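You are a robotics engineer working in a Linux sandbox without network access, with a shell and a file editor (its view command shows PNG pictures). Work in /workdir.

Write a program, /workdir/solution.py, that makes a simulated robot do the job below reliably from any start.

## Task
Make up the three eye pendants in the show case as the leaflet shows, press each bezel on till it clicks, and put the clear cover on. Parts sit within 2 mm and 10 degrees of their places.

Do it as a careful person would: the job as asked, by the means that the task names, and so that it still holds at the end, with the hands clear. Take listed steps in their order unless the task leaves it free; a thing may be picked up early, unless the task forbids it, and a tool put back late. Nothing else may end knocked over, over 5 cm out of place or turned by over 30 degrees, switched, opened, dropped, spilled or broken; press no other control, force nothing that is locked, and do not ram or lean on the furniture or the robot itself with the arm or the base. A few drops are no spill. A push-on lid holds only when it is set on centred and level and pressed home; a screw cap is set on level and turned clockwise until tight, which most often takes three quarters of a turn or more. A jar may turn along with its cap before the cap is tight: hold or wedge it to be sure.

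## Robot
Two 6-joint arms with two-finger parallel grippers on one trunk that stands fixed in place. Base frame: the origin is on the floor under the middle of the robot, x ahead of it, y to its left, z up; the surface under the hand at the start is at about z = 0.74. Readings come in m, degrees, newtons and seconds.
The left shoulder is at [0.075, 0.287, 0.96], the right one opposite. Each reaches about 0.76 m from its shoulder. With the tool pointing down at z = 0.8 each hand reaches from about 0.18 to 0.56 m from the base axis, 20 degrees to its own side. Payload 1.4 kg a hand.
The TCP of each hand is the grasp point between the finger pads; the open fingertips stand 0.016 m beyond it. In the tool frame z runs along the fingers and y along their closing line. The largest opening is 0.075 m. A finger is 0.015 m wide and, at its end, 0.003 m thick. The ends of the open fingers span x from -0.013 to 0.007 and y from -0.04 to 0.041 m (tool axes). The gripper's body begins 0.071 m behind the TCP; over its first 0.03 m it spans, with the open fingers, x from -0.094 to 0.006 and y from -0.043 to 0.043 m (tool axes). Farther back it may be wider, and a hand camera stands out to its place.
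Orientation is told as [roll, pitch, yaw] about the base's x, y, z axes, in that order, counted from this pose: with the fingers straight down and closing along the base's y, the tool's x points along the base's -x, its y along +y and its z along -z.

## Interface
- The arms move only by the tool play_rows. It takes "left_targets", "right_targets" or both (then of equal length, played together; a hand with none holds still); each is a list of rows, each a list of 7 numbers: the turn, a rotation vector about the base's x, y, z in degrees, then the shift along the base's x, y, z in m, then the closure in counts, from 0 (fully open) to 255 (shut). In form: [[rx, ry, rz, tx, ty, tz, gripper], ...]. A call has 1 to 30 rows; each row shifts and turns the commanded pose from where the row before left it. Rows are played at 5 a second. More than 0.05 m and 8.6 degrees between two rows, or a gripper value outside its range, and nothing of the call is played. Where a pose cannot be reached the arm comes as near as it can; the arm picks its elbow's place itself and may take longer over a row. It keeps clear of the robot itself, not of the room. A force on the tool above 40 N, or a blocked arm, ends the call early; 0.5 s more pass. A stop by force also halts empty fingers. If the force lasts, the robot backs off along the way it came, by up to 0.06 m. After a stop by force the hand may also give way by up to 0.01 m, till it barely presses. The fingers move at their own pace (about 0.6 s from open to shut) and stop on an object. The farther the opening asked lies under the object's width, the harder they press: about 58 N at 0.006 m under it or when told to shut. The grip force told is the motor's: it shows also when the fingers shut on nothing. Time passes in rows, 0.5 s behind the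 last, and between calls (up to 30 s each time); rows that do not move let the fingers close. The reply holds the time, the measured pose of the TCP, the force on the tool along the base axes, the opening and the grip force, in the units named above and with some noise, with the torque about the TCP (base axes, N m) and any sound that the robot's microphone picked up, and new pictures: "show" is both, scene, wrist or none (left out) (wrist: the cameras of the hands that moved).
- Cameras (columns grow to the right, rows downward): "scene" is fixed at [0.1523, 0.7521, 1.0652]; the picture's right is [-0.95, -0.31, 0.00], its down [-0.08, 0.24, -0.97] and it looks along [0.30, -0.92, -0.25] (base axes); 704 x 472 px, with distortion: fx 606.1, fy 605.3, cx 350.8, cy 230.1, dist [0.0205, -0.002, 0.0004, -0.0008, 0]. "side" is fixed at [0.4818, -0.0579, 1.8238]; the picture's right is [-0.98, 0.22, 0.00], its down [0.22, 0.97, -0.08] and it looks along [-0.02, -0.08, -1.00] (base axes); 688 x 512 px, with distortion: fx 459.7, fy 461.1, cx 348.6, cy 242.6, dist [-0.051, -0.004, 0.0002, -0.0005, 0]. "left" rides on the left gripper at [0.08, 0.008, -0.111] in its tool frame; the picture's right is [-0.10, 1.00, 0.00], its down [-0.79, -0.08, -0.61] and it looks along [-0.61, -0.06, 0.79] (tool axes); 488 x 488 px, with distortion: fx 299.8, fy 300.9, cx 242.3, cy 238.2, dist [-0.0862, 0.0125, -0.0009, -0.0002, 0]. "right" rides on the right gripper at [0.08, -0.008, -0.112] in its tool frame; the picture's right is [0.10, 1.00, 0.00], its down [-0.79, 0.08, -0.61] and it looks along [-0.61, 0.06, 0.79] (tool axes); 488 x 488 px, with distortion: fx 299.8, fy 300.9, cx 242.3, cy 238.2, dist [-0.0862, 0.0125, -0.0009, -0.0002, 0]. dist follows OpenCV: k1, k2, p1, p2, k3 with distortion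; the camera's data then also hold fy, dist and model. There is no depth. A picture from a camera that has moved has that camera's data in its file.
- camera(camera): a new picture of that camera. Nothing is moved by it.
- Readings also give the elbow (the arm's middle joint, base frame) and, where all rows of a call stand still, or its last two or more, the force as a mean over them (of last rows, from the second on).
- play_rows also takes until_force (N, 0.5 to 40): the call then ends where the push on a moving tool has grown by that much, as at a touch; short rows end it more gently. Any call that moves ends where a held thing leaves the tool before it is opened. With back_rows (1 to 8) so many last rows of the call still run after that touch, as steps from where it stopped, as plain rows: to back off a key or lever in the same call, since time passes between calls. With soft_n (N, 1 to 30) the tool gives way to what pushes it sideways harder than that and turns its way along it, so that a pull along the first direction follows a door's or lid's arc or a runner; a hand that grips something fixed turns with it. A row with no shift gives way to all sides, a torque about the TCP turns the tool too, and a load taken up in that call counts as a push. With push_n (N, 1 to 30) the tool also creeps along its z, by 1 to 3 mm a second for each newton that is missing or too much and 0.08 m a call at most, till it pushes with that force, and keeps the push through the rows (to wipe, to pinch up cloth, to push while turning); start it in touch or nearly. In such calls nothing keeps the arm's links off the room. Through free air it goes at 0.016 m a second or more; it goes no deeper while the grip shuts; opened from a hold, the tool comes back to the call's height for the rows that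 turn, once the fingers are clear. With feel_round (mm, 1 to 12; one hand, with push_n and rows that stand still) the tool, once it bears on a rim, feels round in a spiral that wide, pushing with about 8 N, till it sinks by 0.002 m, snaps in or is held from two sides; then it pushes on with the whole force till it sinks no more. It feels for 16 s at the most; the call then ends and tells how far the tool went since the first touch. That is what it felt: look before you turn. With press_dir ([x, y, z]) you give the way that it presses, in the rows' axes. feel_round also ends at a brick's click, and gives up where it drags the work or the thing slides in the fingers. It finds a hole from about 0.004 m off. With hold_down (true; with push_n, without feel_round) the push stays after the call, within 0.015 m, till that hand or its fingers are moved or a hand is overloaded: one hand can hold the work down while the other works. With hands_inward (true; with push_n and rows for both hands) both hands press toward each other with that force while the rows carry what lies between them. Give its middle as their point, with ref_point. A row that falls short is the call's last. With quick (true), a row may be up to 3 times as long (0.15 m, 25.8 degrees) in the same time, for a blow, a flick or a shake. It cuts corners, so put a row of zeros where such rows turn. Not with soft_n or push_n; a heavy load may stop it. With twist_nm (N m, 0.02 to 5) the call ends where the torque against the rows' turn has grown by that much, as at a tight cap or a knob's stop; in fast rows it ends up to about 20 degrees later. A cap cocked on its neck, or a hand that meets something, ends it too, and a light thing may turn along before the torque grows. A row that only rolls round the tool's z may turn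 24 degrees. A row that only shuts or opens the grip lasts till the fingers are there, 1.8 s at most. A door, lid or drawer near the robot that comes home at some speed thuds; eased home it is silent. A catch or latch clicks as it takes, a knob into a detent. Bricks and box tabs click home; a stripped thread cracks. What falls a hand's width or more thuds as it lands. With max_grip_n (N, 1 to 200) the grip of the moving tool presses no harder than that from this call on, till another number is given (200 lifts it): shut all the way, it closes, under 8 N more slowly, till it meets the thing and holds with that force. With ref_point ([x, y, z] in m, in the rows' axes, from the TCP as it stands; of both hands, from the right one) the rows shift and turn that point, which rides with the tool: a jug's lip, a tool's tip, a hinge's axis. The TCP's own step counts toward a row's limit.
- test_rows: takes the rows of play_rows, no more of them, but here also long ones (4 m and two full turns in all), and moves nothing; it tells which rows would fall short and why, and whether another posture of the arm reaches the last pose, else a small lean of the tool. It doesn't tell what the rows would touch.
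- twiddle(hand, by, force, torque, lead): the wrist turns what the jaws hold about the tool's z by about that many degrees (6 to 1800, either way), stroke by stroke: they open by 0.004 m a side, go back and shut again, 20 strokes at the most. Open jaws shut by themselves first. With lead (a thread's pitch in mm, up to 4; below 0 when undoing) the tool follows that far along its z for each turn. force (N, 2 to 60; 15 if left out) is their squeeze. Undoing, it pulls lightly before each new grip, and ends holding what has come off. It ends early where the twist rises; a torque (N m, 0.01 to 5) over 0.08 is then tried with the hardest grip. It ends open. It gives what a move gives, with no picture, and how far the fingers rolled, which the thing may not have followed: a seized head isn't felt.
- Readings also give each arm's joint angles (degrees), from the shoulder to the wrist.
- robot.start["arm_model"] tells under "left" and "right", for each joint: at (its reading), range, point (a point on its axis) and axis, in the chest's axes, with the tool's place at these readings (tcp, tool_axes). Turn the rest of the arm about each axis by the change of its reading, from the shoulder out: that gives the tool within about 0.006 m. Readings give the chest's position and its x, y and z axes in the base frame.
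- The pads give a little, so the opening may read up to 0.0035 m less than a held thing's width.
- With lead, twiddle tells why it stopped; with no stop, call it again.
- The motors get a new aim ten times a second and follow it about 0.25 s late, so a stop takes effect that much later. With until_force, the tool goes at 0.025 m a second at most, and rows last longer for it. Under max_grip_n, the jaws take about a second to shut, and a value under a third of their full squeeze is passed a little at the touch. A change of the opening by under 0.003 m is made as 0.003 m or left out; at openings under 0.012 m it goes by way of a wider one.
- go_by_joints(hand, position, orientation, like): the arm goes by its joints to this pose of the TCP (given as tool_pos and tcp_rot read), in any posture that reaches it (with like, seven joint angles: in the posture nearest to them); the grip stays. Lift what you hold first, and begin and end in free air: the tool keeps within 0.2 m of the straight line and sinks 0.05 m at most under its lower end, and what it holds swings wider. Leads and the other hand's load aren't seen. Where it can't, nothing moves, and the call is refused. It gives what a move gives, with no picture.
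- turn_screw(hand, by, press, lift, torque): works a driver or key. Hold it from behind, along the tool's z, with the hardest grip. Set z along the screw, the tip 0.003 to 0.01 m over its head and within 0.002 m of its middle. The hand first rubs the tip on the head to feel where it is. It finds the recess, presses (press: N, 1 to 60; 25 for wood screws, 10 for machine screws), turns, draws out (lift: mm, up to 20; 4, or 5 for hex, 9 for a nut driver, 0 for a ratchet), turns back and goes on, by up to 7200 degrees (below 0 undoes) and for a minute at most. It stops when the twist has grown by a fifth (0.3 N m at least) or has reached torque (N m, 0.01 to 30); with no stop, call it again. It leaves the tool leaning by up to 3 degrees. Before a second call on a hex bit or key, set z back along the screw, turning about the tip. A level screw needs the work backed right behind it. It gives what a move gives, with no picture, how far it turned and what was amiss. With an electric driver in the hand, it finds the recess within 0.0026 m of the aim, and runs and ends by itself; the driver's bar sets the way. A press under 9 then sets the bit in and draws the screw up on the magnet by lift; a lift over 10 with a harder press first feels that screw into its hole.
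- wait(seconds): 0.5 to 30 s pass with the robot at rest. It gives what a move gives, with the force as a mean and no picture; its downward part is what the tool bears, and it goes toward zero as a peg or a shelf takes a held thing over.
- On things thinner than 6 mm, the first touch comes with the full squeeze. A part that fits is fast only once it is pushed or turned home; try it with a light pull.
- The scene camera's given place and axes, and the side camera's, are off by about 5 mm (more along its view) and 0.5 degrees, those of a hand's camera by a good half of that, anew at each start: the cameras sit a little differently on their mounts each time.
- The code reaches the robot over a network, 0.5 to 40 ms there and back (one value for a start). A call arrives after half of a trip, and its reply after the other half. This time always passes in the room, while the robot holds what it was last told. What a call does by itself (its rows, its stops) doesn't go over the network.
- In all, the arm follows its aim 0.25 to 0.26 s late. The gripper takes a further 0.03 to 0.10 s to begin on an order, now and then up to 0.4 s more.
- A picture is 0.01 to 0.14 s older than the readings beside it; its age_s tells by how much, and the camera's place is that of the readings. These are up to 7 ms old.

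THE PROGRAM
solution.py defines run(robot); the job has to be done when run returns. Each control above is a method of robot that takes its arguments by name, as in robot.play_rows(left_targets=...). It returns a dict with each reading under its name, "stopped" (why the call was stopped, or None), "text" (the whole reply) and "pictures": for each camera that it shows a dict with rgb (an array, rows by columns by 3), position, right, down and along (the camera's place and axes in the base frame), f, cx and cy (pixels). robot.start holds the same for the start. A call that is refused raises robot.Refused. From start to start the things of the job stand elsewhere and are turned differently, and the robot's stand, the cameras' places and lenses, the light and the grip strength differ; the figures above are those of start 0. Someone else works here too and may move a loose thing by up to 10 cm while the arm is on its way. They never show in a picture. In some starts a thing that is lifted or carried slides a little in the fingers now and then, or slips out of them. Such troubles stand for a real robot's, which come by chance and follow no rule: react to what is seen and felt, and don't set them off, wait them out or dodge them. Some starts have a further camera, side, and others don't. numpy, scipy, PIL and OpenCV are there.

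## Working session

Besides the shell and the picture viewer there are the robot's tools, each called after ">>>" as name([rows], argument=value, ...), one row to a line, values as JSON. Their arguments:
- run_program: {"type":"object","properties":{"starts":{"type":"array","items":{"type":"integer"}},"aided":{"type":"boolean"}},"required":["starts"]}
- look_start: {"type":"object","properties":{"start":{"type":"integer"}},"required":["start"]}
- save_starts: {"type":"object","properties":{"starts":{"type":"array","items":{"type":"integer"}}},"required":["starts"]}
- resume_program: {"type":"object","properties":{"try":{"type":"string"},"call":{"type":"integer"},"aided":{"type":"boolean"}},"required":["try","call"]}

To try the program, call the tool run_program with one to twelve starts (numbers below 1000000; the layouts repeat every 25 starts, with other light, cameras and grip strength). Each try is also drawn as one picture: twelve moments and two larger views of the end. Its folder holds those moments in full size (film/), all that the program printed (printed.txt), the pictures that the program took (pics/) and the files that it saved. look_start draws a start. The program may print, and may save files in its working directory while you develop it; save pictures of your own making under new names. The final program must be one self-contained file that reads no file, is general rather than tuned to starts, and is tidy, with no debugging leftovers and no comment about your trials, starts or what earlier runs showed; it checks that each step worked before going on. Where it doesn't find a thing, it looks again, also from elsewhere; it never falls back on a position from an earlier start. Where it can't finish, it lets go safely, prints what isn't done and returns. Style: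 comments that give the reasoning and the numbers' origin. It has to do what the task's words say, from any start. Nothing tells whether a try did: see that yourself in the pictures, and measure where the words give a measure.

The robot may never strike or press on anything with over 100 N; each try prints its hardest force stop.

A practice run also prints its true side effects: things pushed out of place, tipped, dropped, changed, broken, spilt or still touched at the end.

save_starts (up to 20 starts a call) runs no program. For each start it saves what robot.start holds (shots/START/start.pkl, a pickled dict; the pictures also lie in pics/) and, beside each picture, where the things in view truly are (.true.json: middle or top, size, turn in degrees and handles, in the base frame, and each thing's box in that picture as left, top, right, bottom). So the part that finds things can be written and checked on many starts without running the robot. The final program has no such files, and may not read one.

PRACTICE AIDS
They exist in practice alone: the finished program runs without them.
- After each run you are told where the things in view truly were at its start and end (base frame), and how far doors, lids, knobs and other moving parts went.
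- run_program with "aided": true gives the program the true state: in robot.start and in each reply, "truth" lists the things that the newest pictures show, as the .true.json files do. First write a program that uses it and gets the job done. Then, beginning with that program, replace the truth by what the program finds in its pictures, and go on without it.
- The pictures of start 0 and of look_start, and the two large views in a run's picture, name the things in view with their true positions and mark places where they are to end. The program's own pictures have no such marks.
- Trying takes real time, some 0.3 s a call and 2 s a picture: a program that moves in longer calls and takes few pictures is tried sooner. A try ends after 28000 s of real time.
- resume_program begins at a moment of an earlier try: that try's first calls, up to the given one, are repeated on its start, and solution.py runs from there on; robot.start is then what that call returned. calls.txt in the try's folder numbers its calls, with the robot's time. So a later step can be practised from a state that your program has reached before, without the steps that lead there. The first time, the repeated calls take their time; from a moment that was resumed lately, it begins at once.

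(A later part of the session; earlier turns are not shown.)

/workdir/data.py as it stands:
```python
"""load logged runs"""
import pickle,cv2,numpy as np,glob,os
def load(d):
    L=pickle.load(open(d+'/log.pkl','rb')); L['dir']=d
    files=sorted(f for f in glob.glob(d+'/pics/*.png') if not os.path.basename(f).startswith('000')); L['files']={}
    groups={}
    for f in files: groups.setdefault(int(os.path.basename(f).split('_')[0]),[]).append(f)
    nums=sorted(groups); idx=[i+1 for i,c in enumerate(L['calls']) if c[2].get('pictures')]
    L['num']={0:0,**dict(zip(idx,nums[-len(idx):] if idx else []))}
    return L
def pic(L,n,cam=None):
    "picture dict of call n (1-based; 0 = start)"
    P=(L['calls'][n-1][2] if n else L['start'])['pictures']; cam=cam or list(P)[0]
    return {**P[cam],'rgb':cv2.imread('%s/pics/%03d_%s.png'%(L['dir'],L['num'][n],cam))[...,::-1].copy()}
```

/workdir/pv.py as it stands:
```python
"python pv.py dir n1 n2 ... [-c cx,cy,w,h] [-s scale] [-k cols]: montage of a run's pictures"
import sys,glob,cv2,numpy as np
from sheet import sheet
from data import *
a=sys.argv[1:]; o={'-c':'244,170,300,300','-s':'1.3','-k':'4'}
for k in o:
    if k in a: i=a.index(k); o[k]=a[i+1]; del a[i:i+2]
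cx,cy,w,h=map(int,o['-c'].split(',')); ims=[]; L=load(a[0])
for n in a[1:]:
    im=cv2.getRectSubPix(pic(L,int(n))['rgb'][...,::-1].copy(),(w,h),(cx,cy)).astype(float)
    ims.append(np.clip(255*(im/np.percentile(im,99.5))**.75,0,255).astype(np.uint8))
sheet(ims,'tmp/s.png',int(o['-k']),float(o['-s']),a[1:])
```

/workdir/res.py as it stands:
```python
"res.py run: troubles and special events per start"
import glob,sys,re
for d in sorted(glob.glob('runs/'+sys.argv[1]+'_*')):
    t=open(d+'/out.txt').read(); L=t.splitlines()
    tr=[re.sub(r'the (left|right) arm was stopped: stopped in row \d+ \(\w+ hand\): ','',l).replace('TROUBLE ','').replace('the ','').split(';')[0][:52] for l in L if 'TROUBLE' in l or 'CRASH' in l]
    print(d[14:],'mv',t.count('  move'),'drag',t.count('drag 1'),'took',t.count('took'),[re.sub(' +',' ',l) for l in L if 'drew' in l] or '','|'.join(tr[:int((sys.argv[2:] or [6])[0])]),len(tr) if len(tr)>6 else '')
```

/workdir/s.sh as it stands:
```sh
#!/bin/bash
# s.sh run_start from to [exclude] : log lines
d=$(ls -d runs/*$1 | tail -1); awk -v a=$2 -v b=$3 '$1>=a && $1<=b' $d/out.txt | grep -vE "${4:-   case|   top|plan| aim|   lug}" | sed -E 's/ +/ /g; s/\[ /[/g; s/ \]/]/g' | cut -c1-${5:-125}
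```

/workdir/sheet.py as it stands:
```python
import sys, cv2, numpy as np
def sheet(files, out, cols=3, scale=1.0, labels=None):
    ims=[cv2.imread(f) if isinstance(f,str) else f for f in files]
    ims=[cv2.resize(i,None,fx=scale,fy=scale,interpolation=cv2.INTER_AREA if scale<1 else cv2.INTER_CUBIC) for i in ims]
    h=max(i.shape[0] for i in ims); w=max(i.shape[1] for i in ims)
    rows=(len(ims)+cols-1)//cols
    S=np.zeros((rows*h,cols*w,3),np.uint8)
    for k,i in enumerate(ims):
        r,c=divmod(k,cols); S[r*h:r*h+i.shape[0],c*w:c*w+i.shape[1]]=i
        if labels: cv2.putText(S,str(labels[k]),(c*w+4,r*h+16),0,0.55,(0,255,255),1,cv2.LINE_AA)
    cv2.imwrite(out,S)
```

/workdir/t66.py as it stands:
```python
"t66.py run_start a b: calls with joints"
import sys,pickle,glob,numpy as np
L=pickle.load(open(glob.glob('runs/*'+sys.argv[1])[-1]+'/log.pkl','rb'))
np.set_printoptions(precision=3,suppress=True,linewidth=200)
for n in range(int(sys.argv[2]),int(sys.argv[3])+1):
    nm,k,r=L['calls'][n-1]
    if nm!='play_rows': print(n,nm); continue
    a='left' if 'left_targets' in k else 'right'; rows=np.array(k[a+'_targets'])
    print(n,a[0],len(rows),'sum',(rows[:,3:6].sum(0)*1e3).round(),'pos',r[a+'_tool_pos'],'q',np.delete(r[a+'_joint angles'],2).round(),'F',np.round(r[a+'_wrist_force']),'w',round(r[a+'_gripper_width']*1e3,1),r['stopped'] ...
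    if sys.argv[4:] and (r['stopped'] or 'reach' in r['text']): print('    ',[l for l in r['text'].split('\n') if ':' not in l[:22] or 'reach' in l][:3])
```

```bash
cd /workdir; python res.py 038
```

```text
200 mv 11 drag 2 took 0   
201 mv 13 drag 0 took 0  435 cover does not come down in its place 
202 mv 13 drag 2 took 0  241 green eye does not come down in its place|486 black bezel is not where it was 
203 mv 11 drag 3 took 0   
204 mv 13 drag 2 took 1  149 jaws do not get hold of gold back in case 
205 mv 15 drag 0 took 0  100 held thing left tool|101 held thing left tool|194 black back's place is out of reach with this gri 
206 mv 15 drag 1 took 0   
207 mv 13 drag 0 took 0   
208 mv 13 drag 0 took 0   
209 mv 14 drag 0 took 0  105 silver back has slid in jaws|313 silver bezel is not where it was|436 cover does not come down in its place 
210 mv 13 drag 2 took 1   
211 mv 14 drag 0 took 0  261 blue eye does not come down in its place 
```

View /workdir/runs/038_start208/film.png

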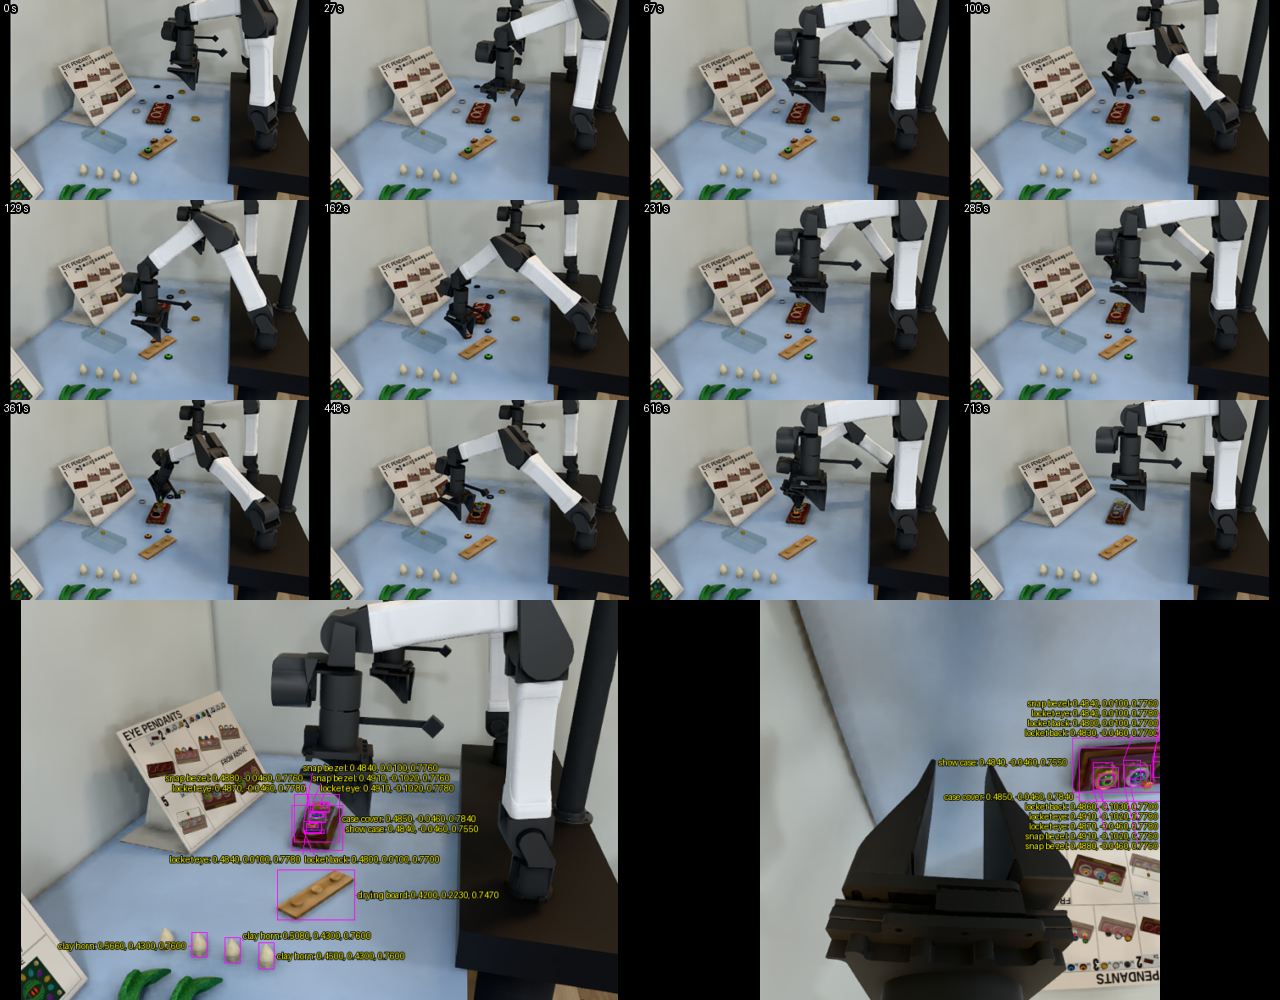

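```bash
cd /workdir && cat t61.py | head -30; ls tmp | grep -i leaf
```

```text
"rectified leaflets from hand pictures"
from dev import *
ims=[];lab=[]
for d in sys.argv[1:]:
    L,rig,views=replay(d); t=[t for c in L['calls'] for t in c[2].get('truth',[]) if t['name']=='leaflet'][0]
    R=turn(Z,t['yaw']*DEG); c=np.array(t['centre']); up=R@np.array([0,.155,.265]); up/=norm(up); right=R@X
    plane=frame(np.array([-up,right,np.cross(-up,right)]).T,c); acc=0; W=0; best=[]
    for v in views:
        if v.n<50: continue
        px=v.from_above(plane,(32,44),.01); sh=v.shows(px).mean()
        dist=norm(v.pose[:3,3]-c); best.append((sh**2/dist,v.n,v,v.from_above(plane,(460,620),.0007)))
        best=sorted(best,key=lambda b:-b[0])[:1]
    _,n,v,px=best[0]; im=v.sample(px)[...,::-1]; ims.append(np.uint8(255*np.clip(im/np.percentile(im,97),0,1)**.9)); lab.append(d[-8:]+':%d'%n)
sheet(ims,'tmp/s.png',2,1.4,lab)
leaf036_start138.pkl
leaf036_start150.pkl
```

```bash
cd /workdir && python t61.py runs/038_start202 runs/038_start203 2>&1 | tail -3
```

```text
    L,rig,views=replay(d); t=[t for c in L['calls'] for t in c[2].get('truth',[]) if t['name']=='leaflet'][0]
                             ~~~~~~~~~~~~~~~~~~~~~~~~~~~~~~~~~~~~~~~~~~~~~~~~~~~~~~~~~~~~~~~~~~~~~~~~~~~~~^^^
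IndexError: list index out of range
```

```bash
cd /workdir && python t61.py runs/036_start138 runs/036_start150 2>&1 | tail -3
```

```text
(no output)
```

View /workdir/tmp/s.png

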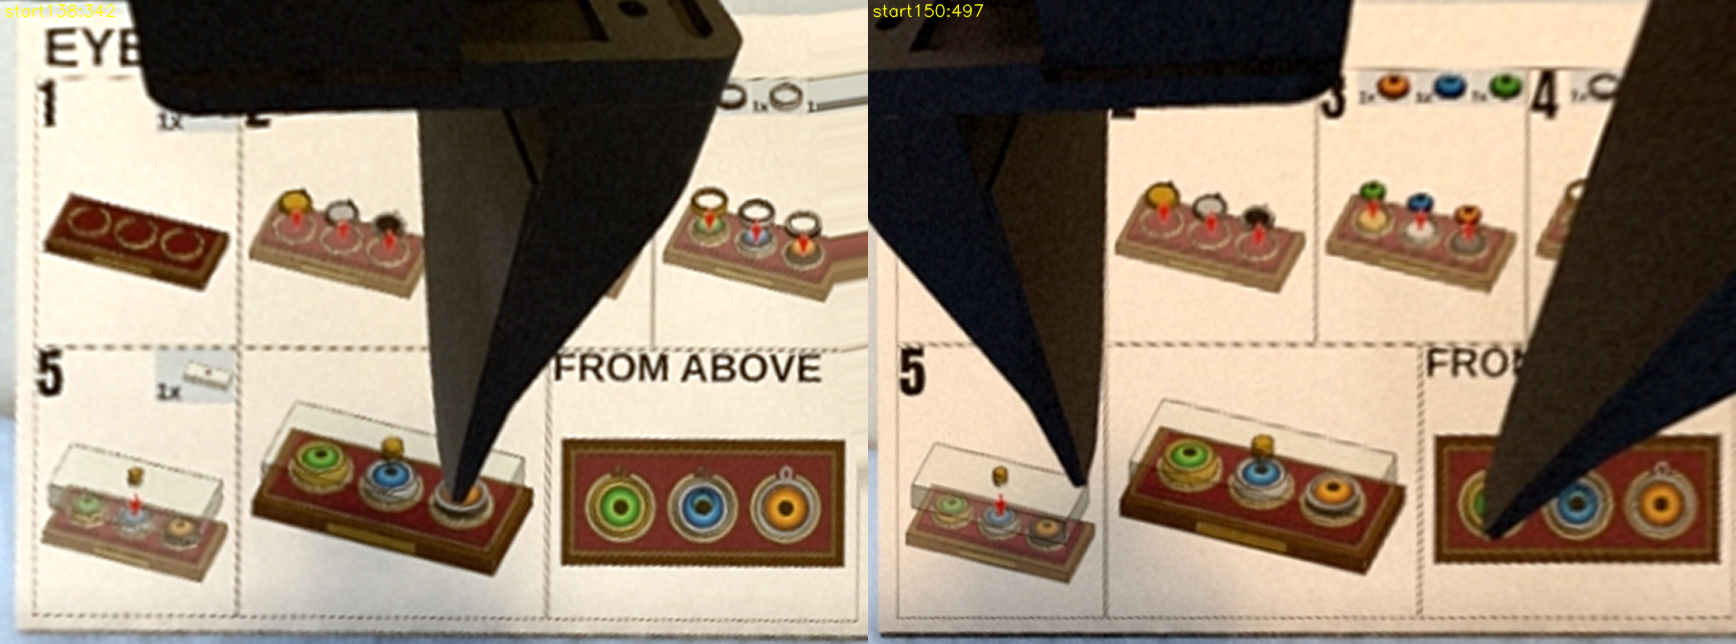

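>>> run_program(starts=[212,213,214,215,216,217,218,219,220,221,222,223])

```text
start 212: the program ran to its end; ended at 691 s after 442 calls; force stops 0; side effects: none; picture: runs/039_start212/film.png
truly, at the start (base frame, m): show case middle [0.506, 0.008, 0.755], turned 11.0 degrees; locket back middle [0.476, -0.406, 0.744], turned 162.0 degrees; locket eye middle [0.56, 0.114, 0.746], turned -157.0 degrees; locket back middle [0.515, -0.279, 0.744], turned 180.0 degrees; locket eye middle [0.468, 0.304, 0.746], turned 75.0 degrees; locket back middle [0.381, -0.342, 0.744], turned -118.0 degrees; locket eye middle [0.372, 0.114, 0.746], turned -68.0 degrees; case cover middle [0.606, 0.276, 0.766], turned -83.0 degrees; snap bezel middle [0.558, -0.109, 0.745], turned -36.0 degrees; snap bezel middle [0.425, -0.238, 0.745], turned -174.0 degrees; snap bezel middle [0.556, -0.2, 0.745], turned -30.0 degrees; drying board middle [0.46, 0.185, 0.747], turned -90.0 degrees; clay horn middle [0.45, 0.43, 0.76], turned -90.0 degrees; clay horn middle [0.508, 0.43, 0.76], turned -90.0 degrees; clay horn middle [0.566, 0.43, 0.76], turned -90.0 degrees; clay horn middle [0.624, 0.43, 0.76], turned -90.0 degrees
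truly, at the end (base frame, m): show case middle [0.506, 0.009, 0.755], turned 11.0 degrees; locket back middle [0.451, 0.0, 0.77], turned 10.0 degrees; locket eye middle [0.452, -0.005, 0.778], turned 177.0 degrees; locket back middle [0.506, 0.01, 0.77], turned 10.0 degrees; locket eye middle [0.507, 0.006, 0.778], turned 52.0 degrees; locket back middle [0.56, 0.021, 0.77], turned 18.0 degrees; locket eye middle [0.562, 0.017, 0.778], turned -56.0 degrees; case cover middle [0.506, 0.009, 0.784], turned -169.0 degrees; snap bezel middle [0.451, -0.005, 0.776], turned -16.0 degrees; snap bezel middle [0.507, 0.006, 0.776], turned -153.0 degrees; snap bezel middle [0.562, 0.017, 0.776], turned 30.0 degrees; clay horn middle [0.45, 0.43, 0.76], turned -90.0 degrees; clay horn middle [0.508, 0.43, 0.76], turned -90.0 degrees; drying board middle [0.46, 0.185, 0.747], turned -90.0 degrees; dragon eye middle [0.45, 0.555, 0.75], turned -65.0 degrees; clay horn middle [0.566, 0.43, 0.76], turned -90.0 degrees
The three pendants are made up and the cover is on.

start 213: the program ran to its end; ended at 776 s after 447 calls; force stops 0; side effects: none; picture: runs/039_start213/film.png
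truly, at the start (base frame, m): show case middle [0.471, -0.042, 0.755], turned 178.0 degrees; locket back middle [0.629, -0.209, 0.744], turned -42.0 degrees; locket eye middle [0.424, 0.118, 0.746], turned 63.0 degrees; locket back middle [0.419, -0.331, 0.744], turned -77.0 degrees; locket eye middle [0.507, 0.07, 0.746], turned -136.0 degrees; locket back middle [0.626, 0.09, 0.744], turned -127.0 degrees; locket eye middle [0.629, 0.015, 0.746], turned 102.0 degrees; case cover middle [0.657, 0.231, 0.766], turned 83.0 degrees; snap bezel middle [0.448, -0.251, 0.745], turned 180.0 degrees; snap bezel middle [0.69, -0.028, 0.745], turned -1.0 degrees; snap bezel middle [0.383, -0.157, 0.745], turned -32.0 degrees; drying board middle [0.51, 0.235, 0.747], turned -90.0 degrees
truly, at the end (base frame, m): show case middle [0.472, -0.042, 0.755], turned 178.0 degrees; locket back middle [0.527, -0.045, 0.77], turned 176.0 degrees; locket eye middle [0.528, -0.04, 0.778], turned 43.0 degrees; locket back middle [0.472, -0.044, 0.77], turned 179.0 degrees; locket eye middle [0.472, -0.039, 0.778], turned -145.0 degrees; locket back middle [0.415, -0.042, 0.77], turned 178.0 degrees; locket eye middle [0.675, 0.039, 0.746], turned 96.0 degrees; case cover middle [0.657, 0.231, 0.766], turned 83.0 degrees; snap bezel middle [0.448, -0.251, 0.745], turned 180.0 degrees; snap bezel middle [0.69, -0.028, 0.745], turned -1.0 degrees; snap bezel middle [0.383, -0.157, 0.745], turned -32.0 degrees; clay horn middle [0.5, 0.48, 0.76], turned -90.0 degrees; drying board middle [0.51, 0.235, 0.747], turned -90.0 degrees; clay horn middle [0.558, 0.48, 0.76], turned -90.0 degrees; dragon eye middle [0.5, 0.605, 0.75], turned -65.0 degrees; clay horn middle [0.616, 0.48,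 0.76], turned -90.0 degrees
Stopped, because the orange eye does not go into its place. Not in place: orange eye, gold bezel, silver bezel, black bezel, cover.

start 214: the program ran to its end; ended at 732 s after 468 calls; force stops 0; side effects: none; picture: runs/039_start214/film.png
truly, at the start (base frame, m): show case middle [0.568, -0.021, 0.755], turned 7.0 degrees; locket back middle [0.405, -0.026, 0.744], turned -128.0 degrees; locket eye middle [0.521, 0.23, 0.746], turned 18.0 degrees; locket back middle [0.72, -0.17, 0.744], turned 174.0 degrees; locket eye middle [0.638, 0.219, 0.746], turned -153.0 degrees; locket back middle [0.544, -0.218, 0.744], turned -159.0 degrees; locket eye middle [0.362, 0.126, 0.746], turned -96.0 degrees; case cover middle [0.529, 0.119, 0.766], turned 13.0 degrees; snap bezel middle [0.319, -0.185, 0.745], turned 32.0 degrees; snap bezel middle [0.523, -0.325, 0.745], turned -108.0 degrees; snap bezel middle [0.349, -0.297, 0.745], turned 112.0 degrees; drying board middle [0.46, 0.285, 0.747], turned -90.0 degrees; clay horn middle [0.45, 0.53, 0.76], turned -90.0 degrees; clay horn middle [0.508, 0.53, 0.76], turned -90.0 degrees
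truly, at the end (base frame, m): show case middle [0.546, -0.012, 0.755], turned 6.0 degrees; locket back middle [0.491, -0.016, 0.77], turned 6.0 degrees; locket eye middle [0.491, -0.02, 0.778], turned -20.0 degrees; locket back middle [0.546, -0.01, 0.77], turned 8.0 degrees; locket eye middle [0.547, -0.015, 0.778], turned -161.0 degrees; locket back middle [0.602, -0.005, 0.77], turned 4.0 degrees; locket eye middle [0.603, -0.01, 0.778], turned -100.0 degrees; case cover middle [0.547, -0.013, 0.784], turned 6.0 degrees; snap bezel middle [0.491, -0.021, 0.776], turned 43.0 degrees; snap bezel middle [0.547, -0.015, 0.776], turned -100.0 degrees; snap bezel middle [0.603, -0.01, 0.776], turned 174.0 degrees; drying board middle [0.46, 0.285, 0.747], turned -90.0 degrees; clay horn middle [0.45, 0.53, 0.76], turned -90.0 degrees; clay horn middle [0.508, 0.53, 0.76], turned -90.0 degrees; clay horn middle [0.566, 0.53, 0.76], turned -90.0 degrees; dragon eye middle [0.45, 0.655, 0.75], turned -65.0 degrees
The three pendants are made up and the cover is on.

start 215: the program ran to its end; ended at 695 s after 436 calls; force stops 0; side effects: none; picture: runs/039_start215/film.png
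truly, at the start (base frame, m): show case middle [0.323, -0.07, 0.755], turned -3.0 degrees; locket back middle [0.531, -0.385, 0.744], turned 145.0 degrees; locket eye middle [0.526, -0.16, 0.746], turned -56.0 degrees; locket back middle [0.511, -0.058, 0.744], turned -94.0 degrees; locket eye middle [0.423, 0.254, 0.751], turned 148.0 degrees; locket back middle [0.432, -0.215, 0.744], turned 7.0 degrees; locket eye middle [0.388, 0.013, 0.746], turned -72.0 degrees; case cover middle [0.582, 0.177, 0.766], turned -108.0 degrees; snap bezel middle [0.626, -0.289, 0.745], turned 51.0 degrees; snap bezel middle [0.465, 0.074, 0.745], turned 152.0 degrees; snap bezel middle [0.621, -0.198, 0.745], turned -84.0 degrees; drying board middle [0.435, 0.213, 0.747], turned -125.0 degrees; clay horn middle [0.45, 0.43, 0.76], turned -90.0 degrees; clay horn middle [0.508, 0.43, 0.76], turned -90.0 degrees
truly, at the end (base frame, m): show case middle [0.323, -0.07, 0.755], turned -3.0 degrees; locket back middle [0.267, -0.065, 0.77], turned -2.0 degrees; locket eye middle [0.267, -0.069, 0.778], turned -4.0 degrees; locket back middle [0.323, -0.069, 0.77], turned -1.0 degrees; locket eye middle [0.322, -0.073, 0.778], turned 141.0 degrees; locket back middle [0.379, -0.071, 0.77], turned -1.0 degrees; locket eye middle [0.378, -0.076, 0.778], turned -83.0 degrees; case cover middle [0.323, -0.07, 0.784], turned 177.0 degrees; snap bezel middle [0.267, -0.069, 0.776], turned 115.0 degrees; snap bezel middle [0.323, -0.073, 0.776], turned 132.0 degrees; snap bezel middle [0.379, -0.076, 0.776], turned -68.0 degrees; clay horn middle [0.45, 0.43, 0.76], turned -90.0 degrees; drying board middle [0.435, 0.213, 0.747], turned -125.0 degrees; clay horn middle [0.508, 0.43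, 0.76], turned -90.0 degrees; dragon eye middle [0.45, 0.555, 0.75], turned -65.0 degrees; clay horn middle [0.566, 0.43, 0.76], turned -90.0 degrees
The three pendants are made up and the cover is on.

start 216: the program ran to its end; ended at 840 s after 553 calls; force stops 0; side effects: none; picture: runs/039_start216/film.png
truly, at the start (base frame, m): show case middle [0.626, -0.072, 0.755], turned -48.0 degrees; locket back middle [0.541, -0.29, 0.744], turned 120.0 degrees; locket eye middle [0.334, 0.112, 0.751], turned 160.0 degrees; locket back middle [0.336, -0.303, 0.744], turned 96.0 degrees; locket eye middle [0.533, 0.262, 0.746], turned -4.0 degrees; locket back middle [0.665, -0.405, 0.744], turned -95.0 degrees; locket eye middle [0.478, -0.094, 0.746], turned -23.0 degrees; case cover middle [0.686, 0.209, 0.766], turned -90.0 degrees; snap bezel middle [0.334, -0.173, 0.745], turned -86.0 degrees; snap bezel middle [0.523, 0.126, 0.745], turned -104.0 degrees; snap bezel middle [0.469, -0.189, 0.745], turned -157.0 degrees; clay horn middle [0.5, 0.38, 0.76], turned -90.0 degrees; dragon eye middle [0.5, 0.505, 0.75], turned -65.0 degrees; clay horn middle [0.558, 0.38, 0.76], turned -90.0 degrees; drying board middle [0.38, 0.064, 0.747], turned -78.0 degrees; clay eyelid middle [0.583, 0.483, 0.757], turned -94.0 degrees
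truly, at the end (base frame, m): show case middle [0.613, -0.077, 0.755], turned -48.0 degrees; locket back middle [0.577, -0.034, 0.77], turned -48.0 degrees; locket eye middle [0.574, -0.037, 0.778], turned -169.0 degrees; locket back middle [0.615, -0.075, 0.77], turned -47.0 degrees; locket eye middle [0.611, -0.079, 0.778], turned -7.0 degrees; locket back middle [0.652, -0.117, 0.77], turned -48.0 degrees; locket eye middle [0.649, -0.12, 0.778], turned -14.0 degrees; case cover middle [0.613, -0.077, 0.784], turned -48.0 degrees; snap bezel middle [0.574, -0.037, 0.776], turned -87.0 degrees; snap bezel middle [0.611, -0.079, 0.776], turned -105.0 degrees; snap bezel middle [0.649, -0.12, 0.776], turned -167.0 degrees; clay horn middle [0.5, 0.38, 0.76], turned -90.0 degrees; clay horn middle [0.558, 0.38, 0.76], turned -90.0 degrees; dragon eye middle [0.5, 0.505, 0.75], turned -65.0 degrees; drying board middle [0.38, 0.064, 0.747], turned -78.0 degrees; clay horn middle [0.616, 0.38, 0.76], turned -90.0 degrees
The three pendants are made up and the cover is on.

start 217: the program ran to its end; ended at 825 s after 554 calls; force stops 0; side effects: none; picture: runs/039_start217/film.png
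truly, at the start (base frame, m): show case middle [0.507, 0.032, 0.755], turned -178.0 degrees; locket back middle [0.263, -0.228, 0.744], turned -47.0 degrees; locket eye middle [0.447, 0.258, 0.754], turned 58.0 degrees; locket back middle [0.471, -0.37, 0.744], turned 165.0 degrees; locket eye middle [0.342, 0.345, 0.746], turned -20.0 degrees; locket back middle [0.555, -0.157, 0.744], turned -109.0 degrees; locket eye middle [0.397, 0.286, 0.754], turned 118.0 degrees; case cover middle [0.575, 0.31, 0.766], turned -89.0 degrees; snap bezel middle [0.576, -0.076, 0.745], turned 27.0 degrees; snap bezel middle [0.299, -0.064, 0.745], turned -123.0 degrees; snap bezel middle [0.567, 0.173, 0.745], turned -135.0 degrees; drying board middle [0.425, 0.275, 0.747], turned -61.0 degrees; clay horn middle [0.45, 0.53, 0.76], turned -90.0 degrees; clay horn middle [0.508, 0.53, 0.76], turned -90.0 degrees; clay horn middle [0.566, 0.53, 0.76], turned -90.0 degrees
truly, at the end (base frame, m): show case middle [0.507, 0.032, 0.755], turned -178.0 degrees; locket back middle [0.564, 0.032, 0.77], turned -179.0 degrees; locket eye middle [0.564, 0.037, 0.778], turned 79.0 degrees; locket back middle [0.508, 0.03, 0.77], turned -177.0 degrees; locket eye middle [0.508, 0.035, 0.778], turned -55.0 degrees; locket back middle [0.452, 0.028, 0.77], turned -177.0 degrees; locket eye middle [0.451, 0.032, 0.778], turned 87.0 degrees; case cover middle [0.508, 0.032, 0.784], turned -178.0 degrees; snap bezel middle [0.564, 0.037, 0.776], turned 37.0 degrees; snap bezel middle [0.508, 0.035, 0.776], turned -93.0 degrees; snap bezel middle [0.451, 0.032, 0.776], turned 172.0 degrees; drying board middle [0.423, 0.278, 0.747], turned -61.0 degrees; clay horn middle [0.45, 0.53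, 0.76], turned -90.0 degrees; clay horn middle [0.508, 0.53, 0.76], turned -90.0 degrees; clay horn middle [0.566, 0.53, 0.76], turned -90.0 degrees; dragon eye middle [0.45, 0.655, 0.75], turned -65.0 degrees
The three pendants are made up and the cover is on.

start 218: the program ran to its end; ended at 714 s after 464 calls; force stops 0; side effects: none; picture: runs/039_start218/film.png
truly, at the start (base frame, m): show case middle [0.347, -0.203, 0.755], turned -3.0 degrees; locket back middle [0.556, -0.29, 0.744], turned 180.0 degrees; locket eye middle [0.574, 0.018, 0.746], turned 65.0 degrees; locket back middle [0.38, -0.303, 0.744], turned -36.0 degrees; locket eye middle [0.551, 0.209, 0.746], turned 149.0 degrees; locket back middle [0.541, -0.372, 0.744], turned 124.0 degrees; locket eye middle [0.624, 0.136, 0.746], turned -46.0 degrees; case cover middle [0.351, -0.016, 0.766], turned 67.0 degrees; snap bezel middle [0.618, -0.237, 0.745], turned 174.0 degrees; snap bezel middle [0.521, -0.164, 0.745], turned -171.0 degrees; snap bezel middle [0.491, -0.084, 0.745], turned 80.0 degrees; drying board middle [0.505, 0.209, 0.747], turned -82.0 degrees; clay horn middle [0.45, 0.43, 0.76], turned -90.0 degrees; clay horn middle [0.508, 0.43, 0.76], turned -90.0 degrees
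truly, at the end (base frame, m): show case middle [0.347, -0.203, 0.755], turned -3.0 degrees; locket back middle [0.292, -0.198, 0.77], turned -5.0 degrees; locket eye middle [0.292, -0.203, 0.778], turned 96.0 degrees; locket back middle [0.348, -0.202, 0.77], turned -4.0 degrees; locket eye middle [0.348, -0.206, 0.778], turned 77.0 degrees; locket back middle [0.403, -0.205, 0.77], turned -1.0 degrees; locket eye middle [0.403, -0.209, 0.778], turned -90.0 degrees; case cover middle [0.348, -0.203, 0.784], turned -3.0 degrees; snap bezel middle [0.292, -0.203, 0.776], turned -143.0 degrees; snap bezel middle [0.347, -0.206, 0.776], turned -170.0 degrees; snap bezel middle [0.403, -0.209, 0.776], turned 62.0 degrees; clay horn middle [0.45, 0.43, 0.76], turned -90.0 degrees; clay horn middle [0.508, 0.43, 0.76], turned -90.0 degrees; drying board middle [0.505, 0.209, 0.747], turned -82.0 degrees; clay horn middle [0.566, 0.43, 0.76], turned -90.0 degrees; clay horn middle [0.624, 0.43, 0.76], turned -90.0 degrees
The three pendants are made up and the cover is on.

start 219: the program ran to its end; ended at 717 s after 453 calls; force stops 0; side effects: none; picture: runs/039_start219/film.png
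truly, at the start (base frame, m): show case middle [0.361, -0.162, 0.755], turned 74.0 degrees; locket back middle [0.539, -0.259, 0.744], turned -88.0 degrees; locket eye middle [0.635, 0.105, 0.746], turned -159.0 degrees; locket back middle [0.466, -0.483, 0.744], turned -101.0 degrees; locket eye middle [0.345, 0.029, 0.752], turned -172.0 degrees; locket back middle [0.351, 0.009, 0.744], turned 14.0 degrees; locket eye middle [0.386, 0.181, 0.746], turned -32.0 degrees; case cover middle [0.548, 0.142, 0.766], turned 95.0 degrees; snap bezel middle [0.555, -0.049, 0.745], turned -85.0 degrees; snap bezel middle [0.505, -0.364, 0.745], turned 73.0 degrees; snap bezel middle [0.492, -0.159, 0.745], turned 131.0 degrees; drying board middle [0.46, 0.085, 0.747], turned -90.0 degrees; clay horn middle [0.45, 0.33, 0.76], turned -90.0 degrees; clay horn middle [0.508, 0.33, 0.76], turned -90.0 degrees; clay horn middle [0.566, 0.33, 0.76], turned -90.0 degrees; dragon eye middle [0.45, 0.455, 0.75], turned -65.0 degrees
truly, at the end (base frame, m): show case middle [0.361, -0.162, 0.755], turned 74.0 degrees; locket back middle [0.344, -0.215, 0.77], turned 77.0 degrees; locket eye middle [0.349, -0.216, 0.778], turned 122.0 degrees; locket back middle [0.36, -0.161, 0.77], turned 73.0 degrees; locket eye middle [0.364, -0.162, 0.778], turned 166.0 degrees; locket back middle [0.376, -0.107, 0.77], turned 75.0 degrees; locket eye middle [0.381, -0.108, 0.778], turned -57.0 degrees; case cover middle [0.362, -0.162, 0.784], turned 74.0 degrees; snap bezel middle [0.349, -0.216, 0.776], turned -95.0 degrees; snap bezel middle [0.364, -0.162, 0.776], turned 110.0 degrees; snap bezel middle [0.38, -0.109, 0.776], turned 140.0 degrees; clay horn middle [0.45, 0.33,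 0.76], turned -90.0 degrees; dragon eye middle [0.45, 0.455, 0.75], turned -65.0 degrees; clay horn middle [0.508, 0.33, 0.76], turned -90.0 degrees; clay eyelid middle [0.533, 0.433, 0.757], turned -94.0 degrees; clay horn middle [0.566, 0.33, 0.76], turned -90.0 degrees
The three pendants are made up and the cover is on.

start 220: the program ran to its end; ended at 734 s after 486 calls; force stops 0; side effects: none; picture: runs/039_start220/film.png
truly, at the start (base frame, m): show case middle [0.525, -0.07, 0.755], turned -81.0 degrees; locket back middle [0.273, -0.25, 0.744], turned 9.0 degrees; locket eye middle [0.365, -0.156, 0.752], turned -16.0 degrees; locket back middle [0.611, -0.239, 0.744], turned 78.0 degrees; locket eye middle [0.433, 0.335, 0.746], turned -168.0 degrees; locket back middle [0.378, -0.14, 0.744], turned 152.0 degrees; locket eye middle [0.421, -0.013, 0.752], turned -65.0 degrees; case cover middle [0.567, 0.182, 0.766], turned -100.0 degrees; snap bezel middle [0.635, -0.337, 0.745], turned -110.0 degrees; snap bezel middle [0.399, -0.029, 0.745], turned 108.0 degrees; snap bezel middle [0.371, -0.266, 0.745], turned -171.0 degrees; drying board middle [0.46, 0.185, 0.747], turned -90.0 degrees
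truly, at the end (base frame, m): show case middle [0.525, -0.07, 0.755], turned -81.0 degrees; locket back middle [0.519, -0.014, 0.77], turned -81.0 degrees; locket eye middle [0.514, -0.015, 0.778], turned -32.0 degrees; locket back middle [0.528, -0.07, 0.77], turned -82.0 degrees; locket eye middle [0.523, -0.071, 0.778], turned 132.0 degrees; locket back middle [0.537, -0.125, 0.77], turned -82.0 degrees; locket eye middle [0.532, -0.126, 0.778], turned -84.0 degrees; case cover middle [0.525, -0.07, 0.784], turned -81.0 degrees; snap bezel middle [0.514, -0.015, 0.776], turned -80.0 degrees; snap bezel middle [0.523, -0.07, 0.776], turned 98.0 degrees; snap bezel middle [0.532, -0.126, 0.776], turned -161.0 degrees; clay horn middle [0.45, 0.43, 0.76], turned -90.0 degrees; clay horn middle [0.508, 0.43, 0.76], turned -90.0 degrees; drying board middle [0.46, 0.185, 0.747], turned -90.0 degrees; dragon eye middle [0.45, 0.555, 0.75], turned -65.0 degrees; clay horn middle [0.566, 0.43, 0.76], turned -90.0 degrees
The three pendants are made up and the cover is on.

start 221: the program ran to its end; ended at 878 s after 578 calls; force stops 0; side effects: none; picture: runs/039_start221/film.png
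truly, at the start (base frame, m): show case middle [0.431, -0.052, 0.755], turned -172.0 degrees; locket back middle [0.559, -0.242, 0.744], turned -49.0 degrees; locket eye middle [0.64, 0.016, 0.746], turned 120.0 degrees; locket back middle [0.614, -0.065, 0.744], turned 12.0 degrees; locket eye middle [0.423, 0.068, 0.746], turned 95.0 degrees; locket back middle [0.636, -0.158, 0.744], turned 51.0 degrees; locket eye middle [0.405, 0.196, 0.746], turned 169.0 degrees; case cover middle [0.574, 0.295, 0.766], turned 112.0 degrees; snap bezel middle [0.418, -0.156, 0.745], turned 88.0 degrees; snap bezel middle [0.574, 0.147, 0.745], turned 16.0 degrees; snap bezel middle [0.419, -0.251, 0.745], turned -121.0 degrees; clay horn middle [0.45, 0.43, 0.76], turned -90.0 degrees; dragon eye middle [0.45, 0.555, 0.75], turned -65.0 degrees; clay horn middle [0.508, 0.43, 0.76], turned -90.0 degrees; clay eyelid middle [0.533, 0.533, 0.757], turned -94.0 degrees; clay horn middle [0.566, 0.43, 0.76], turned -90.0 degrees
truly, at the end (base frame, m): show case middle [0.433, -0.053, 0.755], turned -171.0 degrees; locket back middle [0.489, -0.045, 0.77], turned -171.0 degrees; locket eye middle [0.488, -0.041, 0.778], turned 110.0 degrees; locket back middle [0.434, -0.055, 0.77], turned -169.0 degrees; locket eye middle [0.433, -0.05, 0.778], turned 92.0 degrees; locket back middle [0.379, -0.063, 0.77], turned -171.0 degrees; locket eye middle [0.378, -0.058, 0.778], turned 136.0 degrees; case cover middle [0.434, -0.053, 0.784], turned 9.0 degrees; snap bezel middle [0.489, -0.041, 0.776], turned 98.0 degrees; snap bezel middle [0.433, -0.05, 0.776], turned -13.0 degrees; snap bezel middle [0.378, -0.058, 0.776], turned -156.0 degrees; clay horn middle [0.45, 0.43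, 0.76], turned -90.0 degrees; clay horn middle [0.508, 0.43, 0.76], turned -90.0 degrees; drying board middle [0.46, 0.185, 0.747], turned -90.0 degrees; dragon eye middle [0.45, 0.555, 0.75], turned -65.0 degrees; clay horn middle [0.566, 0.43, 0.76], turned -90.0 degrees
The three pendants are made up and the cover is on.

start 222: the program ran to its end; ended at 711 s after 474 calls; force stops 0; side effects: none; picture: runs/039_start222/film.png
truly, at the start (base frame, m): show case middle [0.572, -0.007, 0.755], turned 94.0 degrees; locket back middle [0.361, 0.147, 0.744], turned 151.0 degrees; locket eye middle [0.402, -0.042, 0.755], turned -25.0 degrees; locket back middle [0.35, -0.168, 0.744], turned -118.0 degrees; locket eye middle [0.355, 0.225, 0.746], turned 128.0 degrees; locket back middle [0.399, -0.026, 0.744], turned -1.0 degrees; locket eye middle [0.422, 0.075, 0.746], turned -75.0 degrees; case cover middle [0.577, 0.348, 0.766], turned 65.0 degrees; snap bezel middle [0.511, -0.235, 0.745], turned -42.0 degrees; snap bezel middle [0.647, -0.195, 0.745], turned 171.0 degrees; snap bezel middle [0.602, -0.266, 0.745], turned -101.0 degrees; drying board middle [0.46, 0.285, 0.747], turned -90.0 degrees
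truly, at the end (base frame, m): show case middle [0.572, -0.007, 0.755], turned 94.0 degrees; locket back middle [0.575, -0.063, 0.77], turned 95.0 degrees; locket eye middle [0.579, -0.062, 0.778], turned -45.0 degrees; locket back middle [0.571, -0.007, 0.77], turned 96.0 degrees; locket eye middle [0.576, -0.007, 0.778], turned 106.0 degrees; locket back middle [0.567, 0.049, 0.77], turned 95.0 degrees; locket eye middle [0.572, 0.049, 0.778], turned -65.0 degrees; case cover middle [0.573, -0.007, 0.784], turned 94.0 degrees; snap bezel middle [0.58, -0.062, 0.776], turned -26.0 degrees; snap bezel middle [0.576, -0.007, 0.776], turned -169.0 degrees; snap bezel middle [0.572, 0.049, 0.776], turned -62.0 degrees; drying board middle [0.46, 0.285, 0.747], turned -90.0 degrees; clay horn middle [0.45, 0.53, 0.76], turned -90.0 degrees; clay horn middle [0.508, 0.53, 0.76], turned -90.0 degrees; clay horn middle [0.566, 0.53, 0.76], turned -90.0 degrees; dragon eye middle [0.45, 0.655, 0.75], turned -65.0 degrees
The three pendants are made up and the cover is on.

start 223: the program ran to its end; ended at 769 s after 504 calls; force stops 0; side effects: none; picture: runs/039_start223/film.png
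truly, at the start (base frame, m): show case middle [0.556, -0.166, 0.755], turned -85.0 degrees; locket back middle [0.6, -0.461, 0.744], turned -101.0 degrees; locket eye middle [0.422, 0.029, 0.746], turned -88.0 degrees; locket back middle [0.395, -0.55, 0.744], turned -69.0 degrees; locket eye middle [0.453, 0.172, 0.746], turned 44.0 degrees; locket back middle [0.396, -0.342, 0.744], turned -72.0 degrees; locket eye middle [0.497, -0.027, 0.76], turned -177.0 degrees; case cover middle [0.667, 0.139, 0.766], turned -103.0 degrees; snap bezel middle [0.671, -0.266, 0.745], turned 125.0 degrees; snap bezel middle [0.498, -0.313, 0.745], turned -84.0 degrees; snap bezel middle [0.426, -0.113, 0.745], turned 179.0 degrees; drying board middle [0.508, 0.038, 0.747], turned -89.0 degrees; clay horn middle [0.5, 0.28, 0.76], turned -90.0 degrees; clay horn middle [0.558, 0.28, 0.76], turned -90.0 degrees
truly, at the end (base frame, m): show case middle [0.557, -0.166, 0.755], turned -86.0 degrees; locket back middle [0.555, -0.11, 0.77], turned -84.0 degrees; locket eye middle [0.55, -0.111, 0.778], turned -103.0 degrees; locket back middle [0.559, -0.166, 0.77], turned -86.0 degrees; locket eye middle [0.554, -0.167, 0.778], turned 14.0 degrees; locket back middle [0.563, -0.222, 0.77], turned -84.0 degrees; locket eye middle [0.559, -0.222, 0.778], turned 153.0 degrees; case cover middle [0.557, -0.166, 0.784], turned -86.0 degrees; snap bezel middle [0.55, -0.111, 0.776], turned 136.0 degrees; snap bezel middle [0.554, -0.166, 0.776], turned -60.0 degrees; snap bezel middle [0.559, -0.222, 0.776], turned 158.0 degrees; clay horn middle [0.5, 0.28, 0.76], turned -90.0 degrees; dragon eye middle [0.5, 0.405, 0.75], turned -65.0 degrees; clay horn middle [0.558, 0.28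, 0.76], turned -90.0 degrees; clay eyelid middle [0.583, 0.383, 0.757], turned -94.0 degrees; clay horn middle [0.616, 0.28, 0.76], turned -90.0 degrees
The three pendants are made up and the cover is on.
```

```bash
cd /workdir; python res.py 039; ./s.sh 039_start213 195 330 | cut -c1-150 | head -90
```

```text
212 mv 12 drag 0 took 0  78 held thing left tool|406 cover does not come down in its place 
213 mv 7 drag 0 took 0  78 held thing left tool|234 orange eye is not where it was 
214 mv 13 drag 1 took 0 ['75 drew 31.21 [-23.69 7.84] -1.6'] 399 black bezel is not where it was 
215 mv 12 drag 0 took 0  117 silver back is not where it was 
216 mv 17 drag 0 took 0 ['85 drew 15.12 [-13.03 -3.05] 0.38'] 60 green eye is not where it was|186 held thing left tool 
217 mv 17 drag 1 took 0  72 held thing left tool|224 black back is not where it was 
218 mv 13 drag 0 took 0  254 orange eye is not where it was 
219 mv 13 drag 2 took 0  189 green eye is not where it was 
220 mv 15 drag 0 took 0  260 blue eye is not where it was 
221 mv 14 drag 1 took 1  106 held thing left tool|357 black bezel is not where it was 
222 mv 13 drag 1 took 0  264 orange eye is not where it was 
223 mv 12 drag 0 took 0   
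195 off 0.64 0 [0.13 0.27 0.34] [0.42 0.26 0.25 0.55] [0.86 -0.02 0.34 0.83]
195 check green eye 0.35 [0.13 0.27 0.]
195 fit_in blue eye
199 perch 0.42 2.06 1.0 1.0 1.0
199 examine blue eye 1.0 1 [518.21 70.54 742.49] 0.0
199 move blue eye left 330.0 20.0 320.0 None 
202 track 0.99 1 [0.66 0.14 -0.83]
207 track 0.89 1 [0.14 -0.64 -2.02]
207 straddle [-3.33 -0.05 0.] -0.46 -0.81 [-1.4 0.7 3.2]
212 track 0.89 1 [-0.73 0.26 0.89]
212 straddle [0.01 0.01 0.] -0.83 -0.76 [-2.6 0.8 2.6]
213 gripped 29.0 21.2
215 in hand 0.95 1 [-0.28 -0.19 0. -0.04 -0.43 0.25] 28.8
217 still 0.96 0.0 0.07 28.8
221 landed [0.75 -0.64 0.76] [-1.3 0.8 1.5]
228 off 0.4 0 [0.06 0.03 0.33] [0.01 -0.18 0.41 -0.08] [0.03 -0.84 0.84 -0.14]
228 check blue eye 0.22 [0.06 0.03 0.]
228 fit_in orange eye
231 perch 2.29 0.2 0.97 0.92 1.0
231 examine orange eye 0.92 1 [639.05 15.78 741.26] 0.0
231 move orange eye left 330.0 40.0 320.0 None 
234 track 0.12 1 [-6.25 2.72 1.47]
234 TROUBLE the orange eye is not where it was
236 fit_in orange eye
239 perch 1.32 -0.15 0.96 0.92 0.81
239 examine orange eye 0.92 1 [723.17 21.43 743.08] 0.0
242 perch 0.59 -0.78 0.89 0.88 0.89
242 examine orange eye 0.88 1 [726.88 21.4 739.46] 0.0
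242 stretch -20.0 52.5 90.0 16.42 [-21.83 82.61 42.25 6.67 16.75 102.3]
245 track 0.97 1 [-0.11 1.69 0.24]
248 hooked [0.94 -1.96 4.98] [-3.1 0.9 1.8]
250 fit_in orange eye
253 perch 6.96 7.82 0.83 0.9 0.76
253 examine orange eye 0.9 1 [723.45 20.72 740.61] 0.0
256 perch 0.89 -0.81 0.9 0.92 0.88
256 examine orange eye 0.92 1 [728.28 20.49 737.52] 0.0
256 stretch -20.0 55.0 90.0 11.48 [-21.68 82.49 45.18 1.35 17.43 101.67]
259 track 0.96 1 [-3.32 3.45 2.43]
262 hooked [1.63 -2.08 4.4] [-1. 1. 1.7]
264 fit_in orange eye
267 perch 0.98 -0.15 0.96 0.93 0.85
267 examine orange eye 0.93 1 [722. 21.31 740.8] 0.0
270 perch 0.38 -0.59 0.9 0.9 0.93
270 examine orange eye 0.9 1 [721.98 21.77 740.52] -0.0
270 stretch -20.0 52.5 90.0 17.49 [-21.94 80.54 46.31 4.65 16.76 102.3]
273 track 0.97 1 [1.11 3.34 -0.26]
276 hooked [1.02 -2.48 4.25] [-2.7 1.2 2.1]
278 fit_in orange eye
281 perch 0.47 -0.13 0.96 0.93 0.85
281 examine orange eye 0.93 1 [719.49 22.74 741.48] 0.0
284 perch 0.2 -0.68 0.89 0.92 0.93
284 examine orange eye 0.92 1 [722.34 23.24 737.84] 0.0
284 stretch -20.0 52.5 90.0 14.8 [-21.82 80.88 46.26 4.38 16.76 102.3]
287 track 0.99 1 [-1.69 2.92 2.69]
290 hooked [1.4 -2.86 3.91] [-0.8 -0.8 0.9]
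292 fit_in orange eye
295 perch 0.76 -0.33 0.94 0.93 0.86
295 examine orange eye 0.93 1 [717.4 24.02 739.67] 0.0
298 perch 0.41 -0.08 0.9 0.9 0.92
298 examine orange eye 0.9 1 [717.42 25.84 740.02] -0.0
298 stretch -20.0 50.0 90.0 18.59 [-21.95 79.65 46.21 8.16 16.05 102.89]
301 track 1.0 1 [-1.18 1.41 0.]
304 hooked [0.99 -2.84 4.59] [-1.7 0.5 1.4]
306 fit_in orange eye
309 perch 4.76 7.05 0.86 0.93 0.81
309 examine orange eye 0.93 1 [710.68 26.36 741.44] 0.0
312 perch 0.37 -0.33 0.88 0.88 0.95
312 examine orange eye 0.88 1 [713.25 25.27 738.9] 0.0
312 stretch -20.0 47.5 90.0 19.05 [-22.31 79.93 43.85 12.71 15.32 103.42]
315 track 0.97 1 [-1.26 3.91 1.01]
318 hooked [2.54 -2.64 4.71] [-1.1 0.7 1.9]
320 fit_in orange eye
323 perch 0.95 -0.23 0.94 0.9 0.88
323 examine orange eye 0.9 1 [706.91 28.07 740.61] 0.0
326 perch 0.03 -0.2 0.9 0.89 0.94
326 examine orange eye 0.89 1 [704.79 29.86 742.34] 0.0
326 stretch -20.0 45.0 90.0 24.03 [-22.42 77.45 46.29 15.23 14.57 103.91]
329 track 1.0 1 [2.16 1.26 -2.14]
```

```bash
cd /workdir && python t66.py 039_start213 243 251; ./s.sh 039_start213 330 447 | grep "stretch\|examine\|hooked" | cut -c1-110 | awk 'NR%1==0' | tail -14; python pv.py runs/039_start213 242 245 253; grep -c "stretch" runs/0{28,29,32,36,37,38,39}_*/out.txt | grep -v ":0"
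```

```text
243 l 1 sum [0. 0. 0.] pos [0.5843, 0.0659, 0.9084] q [24. 52. 49. 46. 90.  2.] F [2. 0. 1.] w 0.0  
244 l 22 sum [ 131.  -36. -125.] pos [0.7124, 0.0303, 0.7817] q [  22.   77.   45.   10.   73. -102.] F [-2.  0.  0.] w 0.0  
245 camera
246 l 6 sum [  5.  -0. -18.] pos [0.7175, 0.0295, 0.7648] q [  22.   81.   43.    6.   73. -102.] F [0. 0. 0.] w 0.0  
247 l 4 sum [ -8.   3. -27.] pos [0.7155, 0.03, 0.7542] q [  22.   82.   43.    6.   73. -102.] F [-3.  0.  2.] w 0.0  
248 l 4 sum [-0.  0. -0.] pos [0.7156, 0.03, 0.7541] q [  22.   82.   43.    6.   73. -102.] F [-3.  1.  2.] w 0.0  
249 l 12 sum [-68.  27.   7.] pos [0.6424, 0.0597, 0.7431] q [  22.   64.   83.  -15.   73. -102.] F [0. 0. 0.] w 0.0  
250 l 5 sum [ 1. -1. 38.] pos [0.646, 0.0588, 0.7857] q [  22.   59.   83.  -11.   73. -102.] F [ 0.  0. -0.] w 0.0  
251 l 1 sum [0. 0. 0.] pos [0.6459, 0.0586, 0.7858] q [  22.   59.   83.  -11.   73. -102.] F [ 1.  0. -1.] w 75.0  
396 stretch -20.0 42.5 90.0 24.16 [-22.52 75.58 48.8 17.14 13.79 104.36]
402 hooked [2.38 -2.35 3.99] [-1.2 -0.2 1.4]
407 examine orange eye 0.92 1 [690.51 35.85 741.15] 0.0
410 examine orange eye 0.96 1 [690.38 37.82 742.68] 0.0
410 stretch 0.0 47.5 -60.0 21.98 [-18.69 75.68 48.37 10.72 3.22 -58.12]
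416 hooked [2.52 -3.05 6.37] [-0.6 -0.3 2.1]
421 examine orange eye 0.94 1 [689.77 35.85 739.61] 0.0
424 examine orange eye 0.96 1 [685.36 39.75 744.76] 0.0
424 stretch 0.0 47.5 -45.0 21.56 [-19.41 74.67 48.35 11.73 2.7 -43.6]
430 hooked [4.15 -4.17 6.54] [-4.2 1.4 1.4]
435 examine orange eye 0.9 1 [685.58 39.76 742.12] 0.0
438 examine orange eye 1.0 1 [683.45 39.79 744.92] 0.0
438 stretch 0.0 47.5 -45.0 21.72 [-19.46 74. 49.67 11.07 2.71 -43.6]
444 hooked [3.19 -2.47 6.78] [-2.9 0.7 1.]
runs/028_start110/out.txt:4
runs/028_start113/out.txt:1
runs/028_start123/out.txt:2
runs/029_start139/out.txt:1
runs/032_start139/out.txt:1
runs/032_start164/out.txt:1
runs/036_start135/out.txt:3
runs/036_start138/out.txt:1
runs/036_start139/out.txt:1
runs/036_start148/out.txt:1
runs/037_start160/out.txt:3
runs/037_start173/out.txt:1
runs/037_start189/out.txt:1
runs/038_start210/out.txt:3
runs/039_start213/out.txt:15
runs/039_start214/out.txt:1
runs/039_start223/out.txt:1
```

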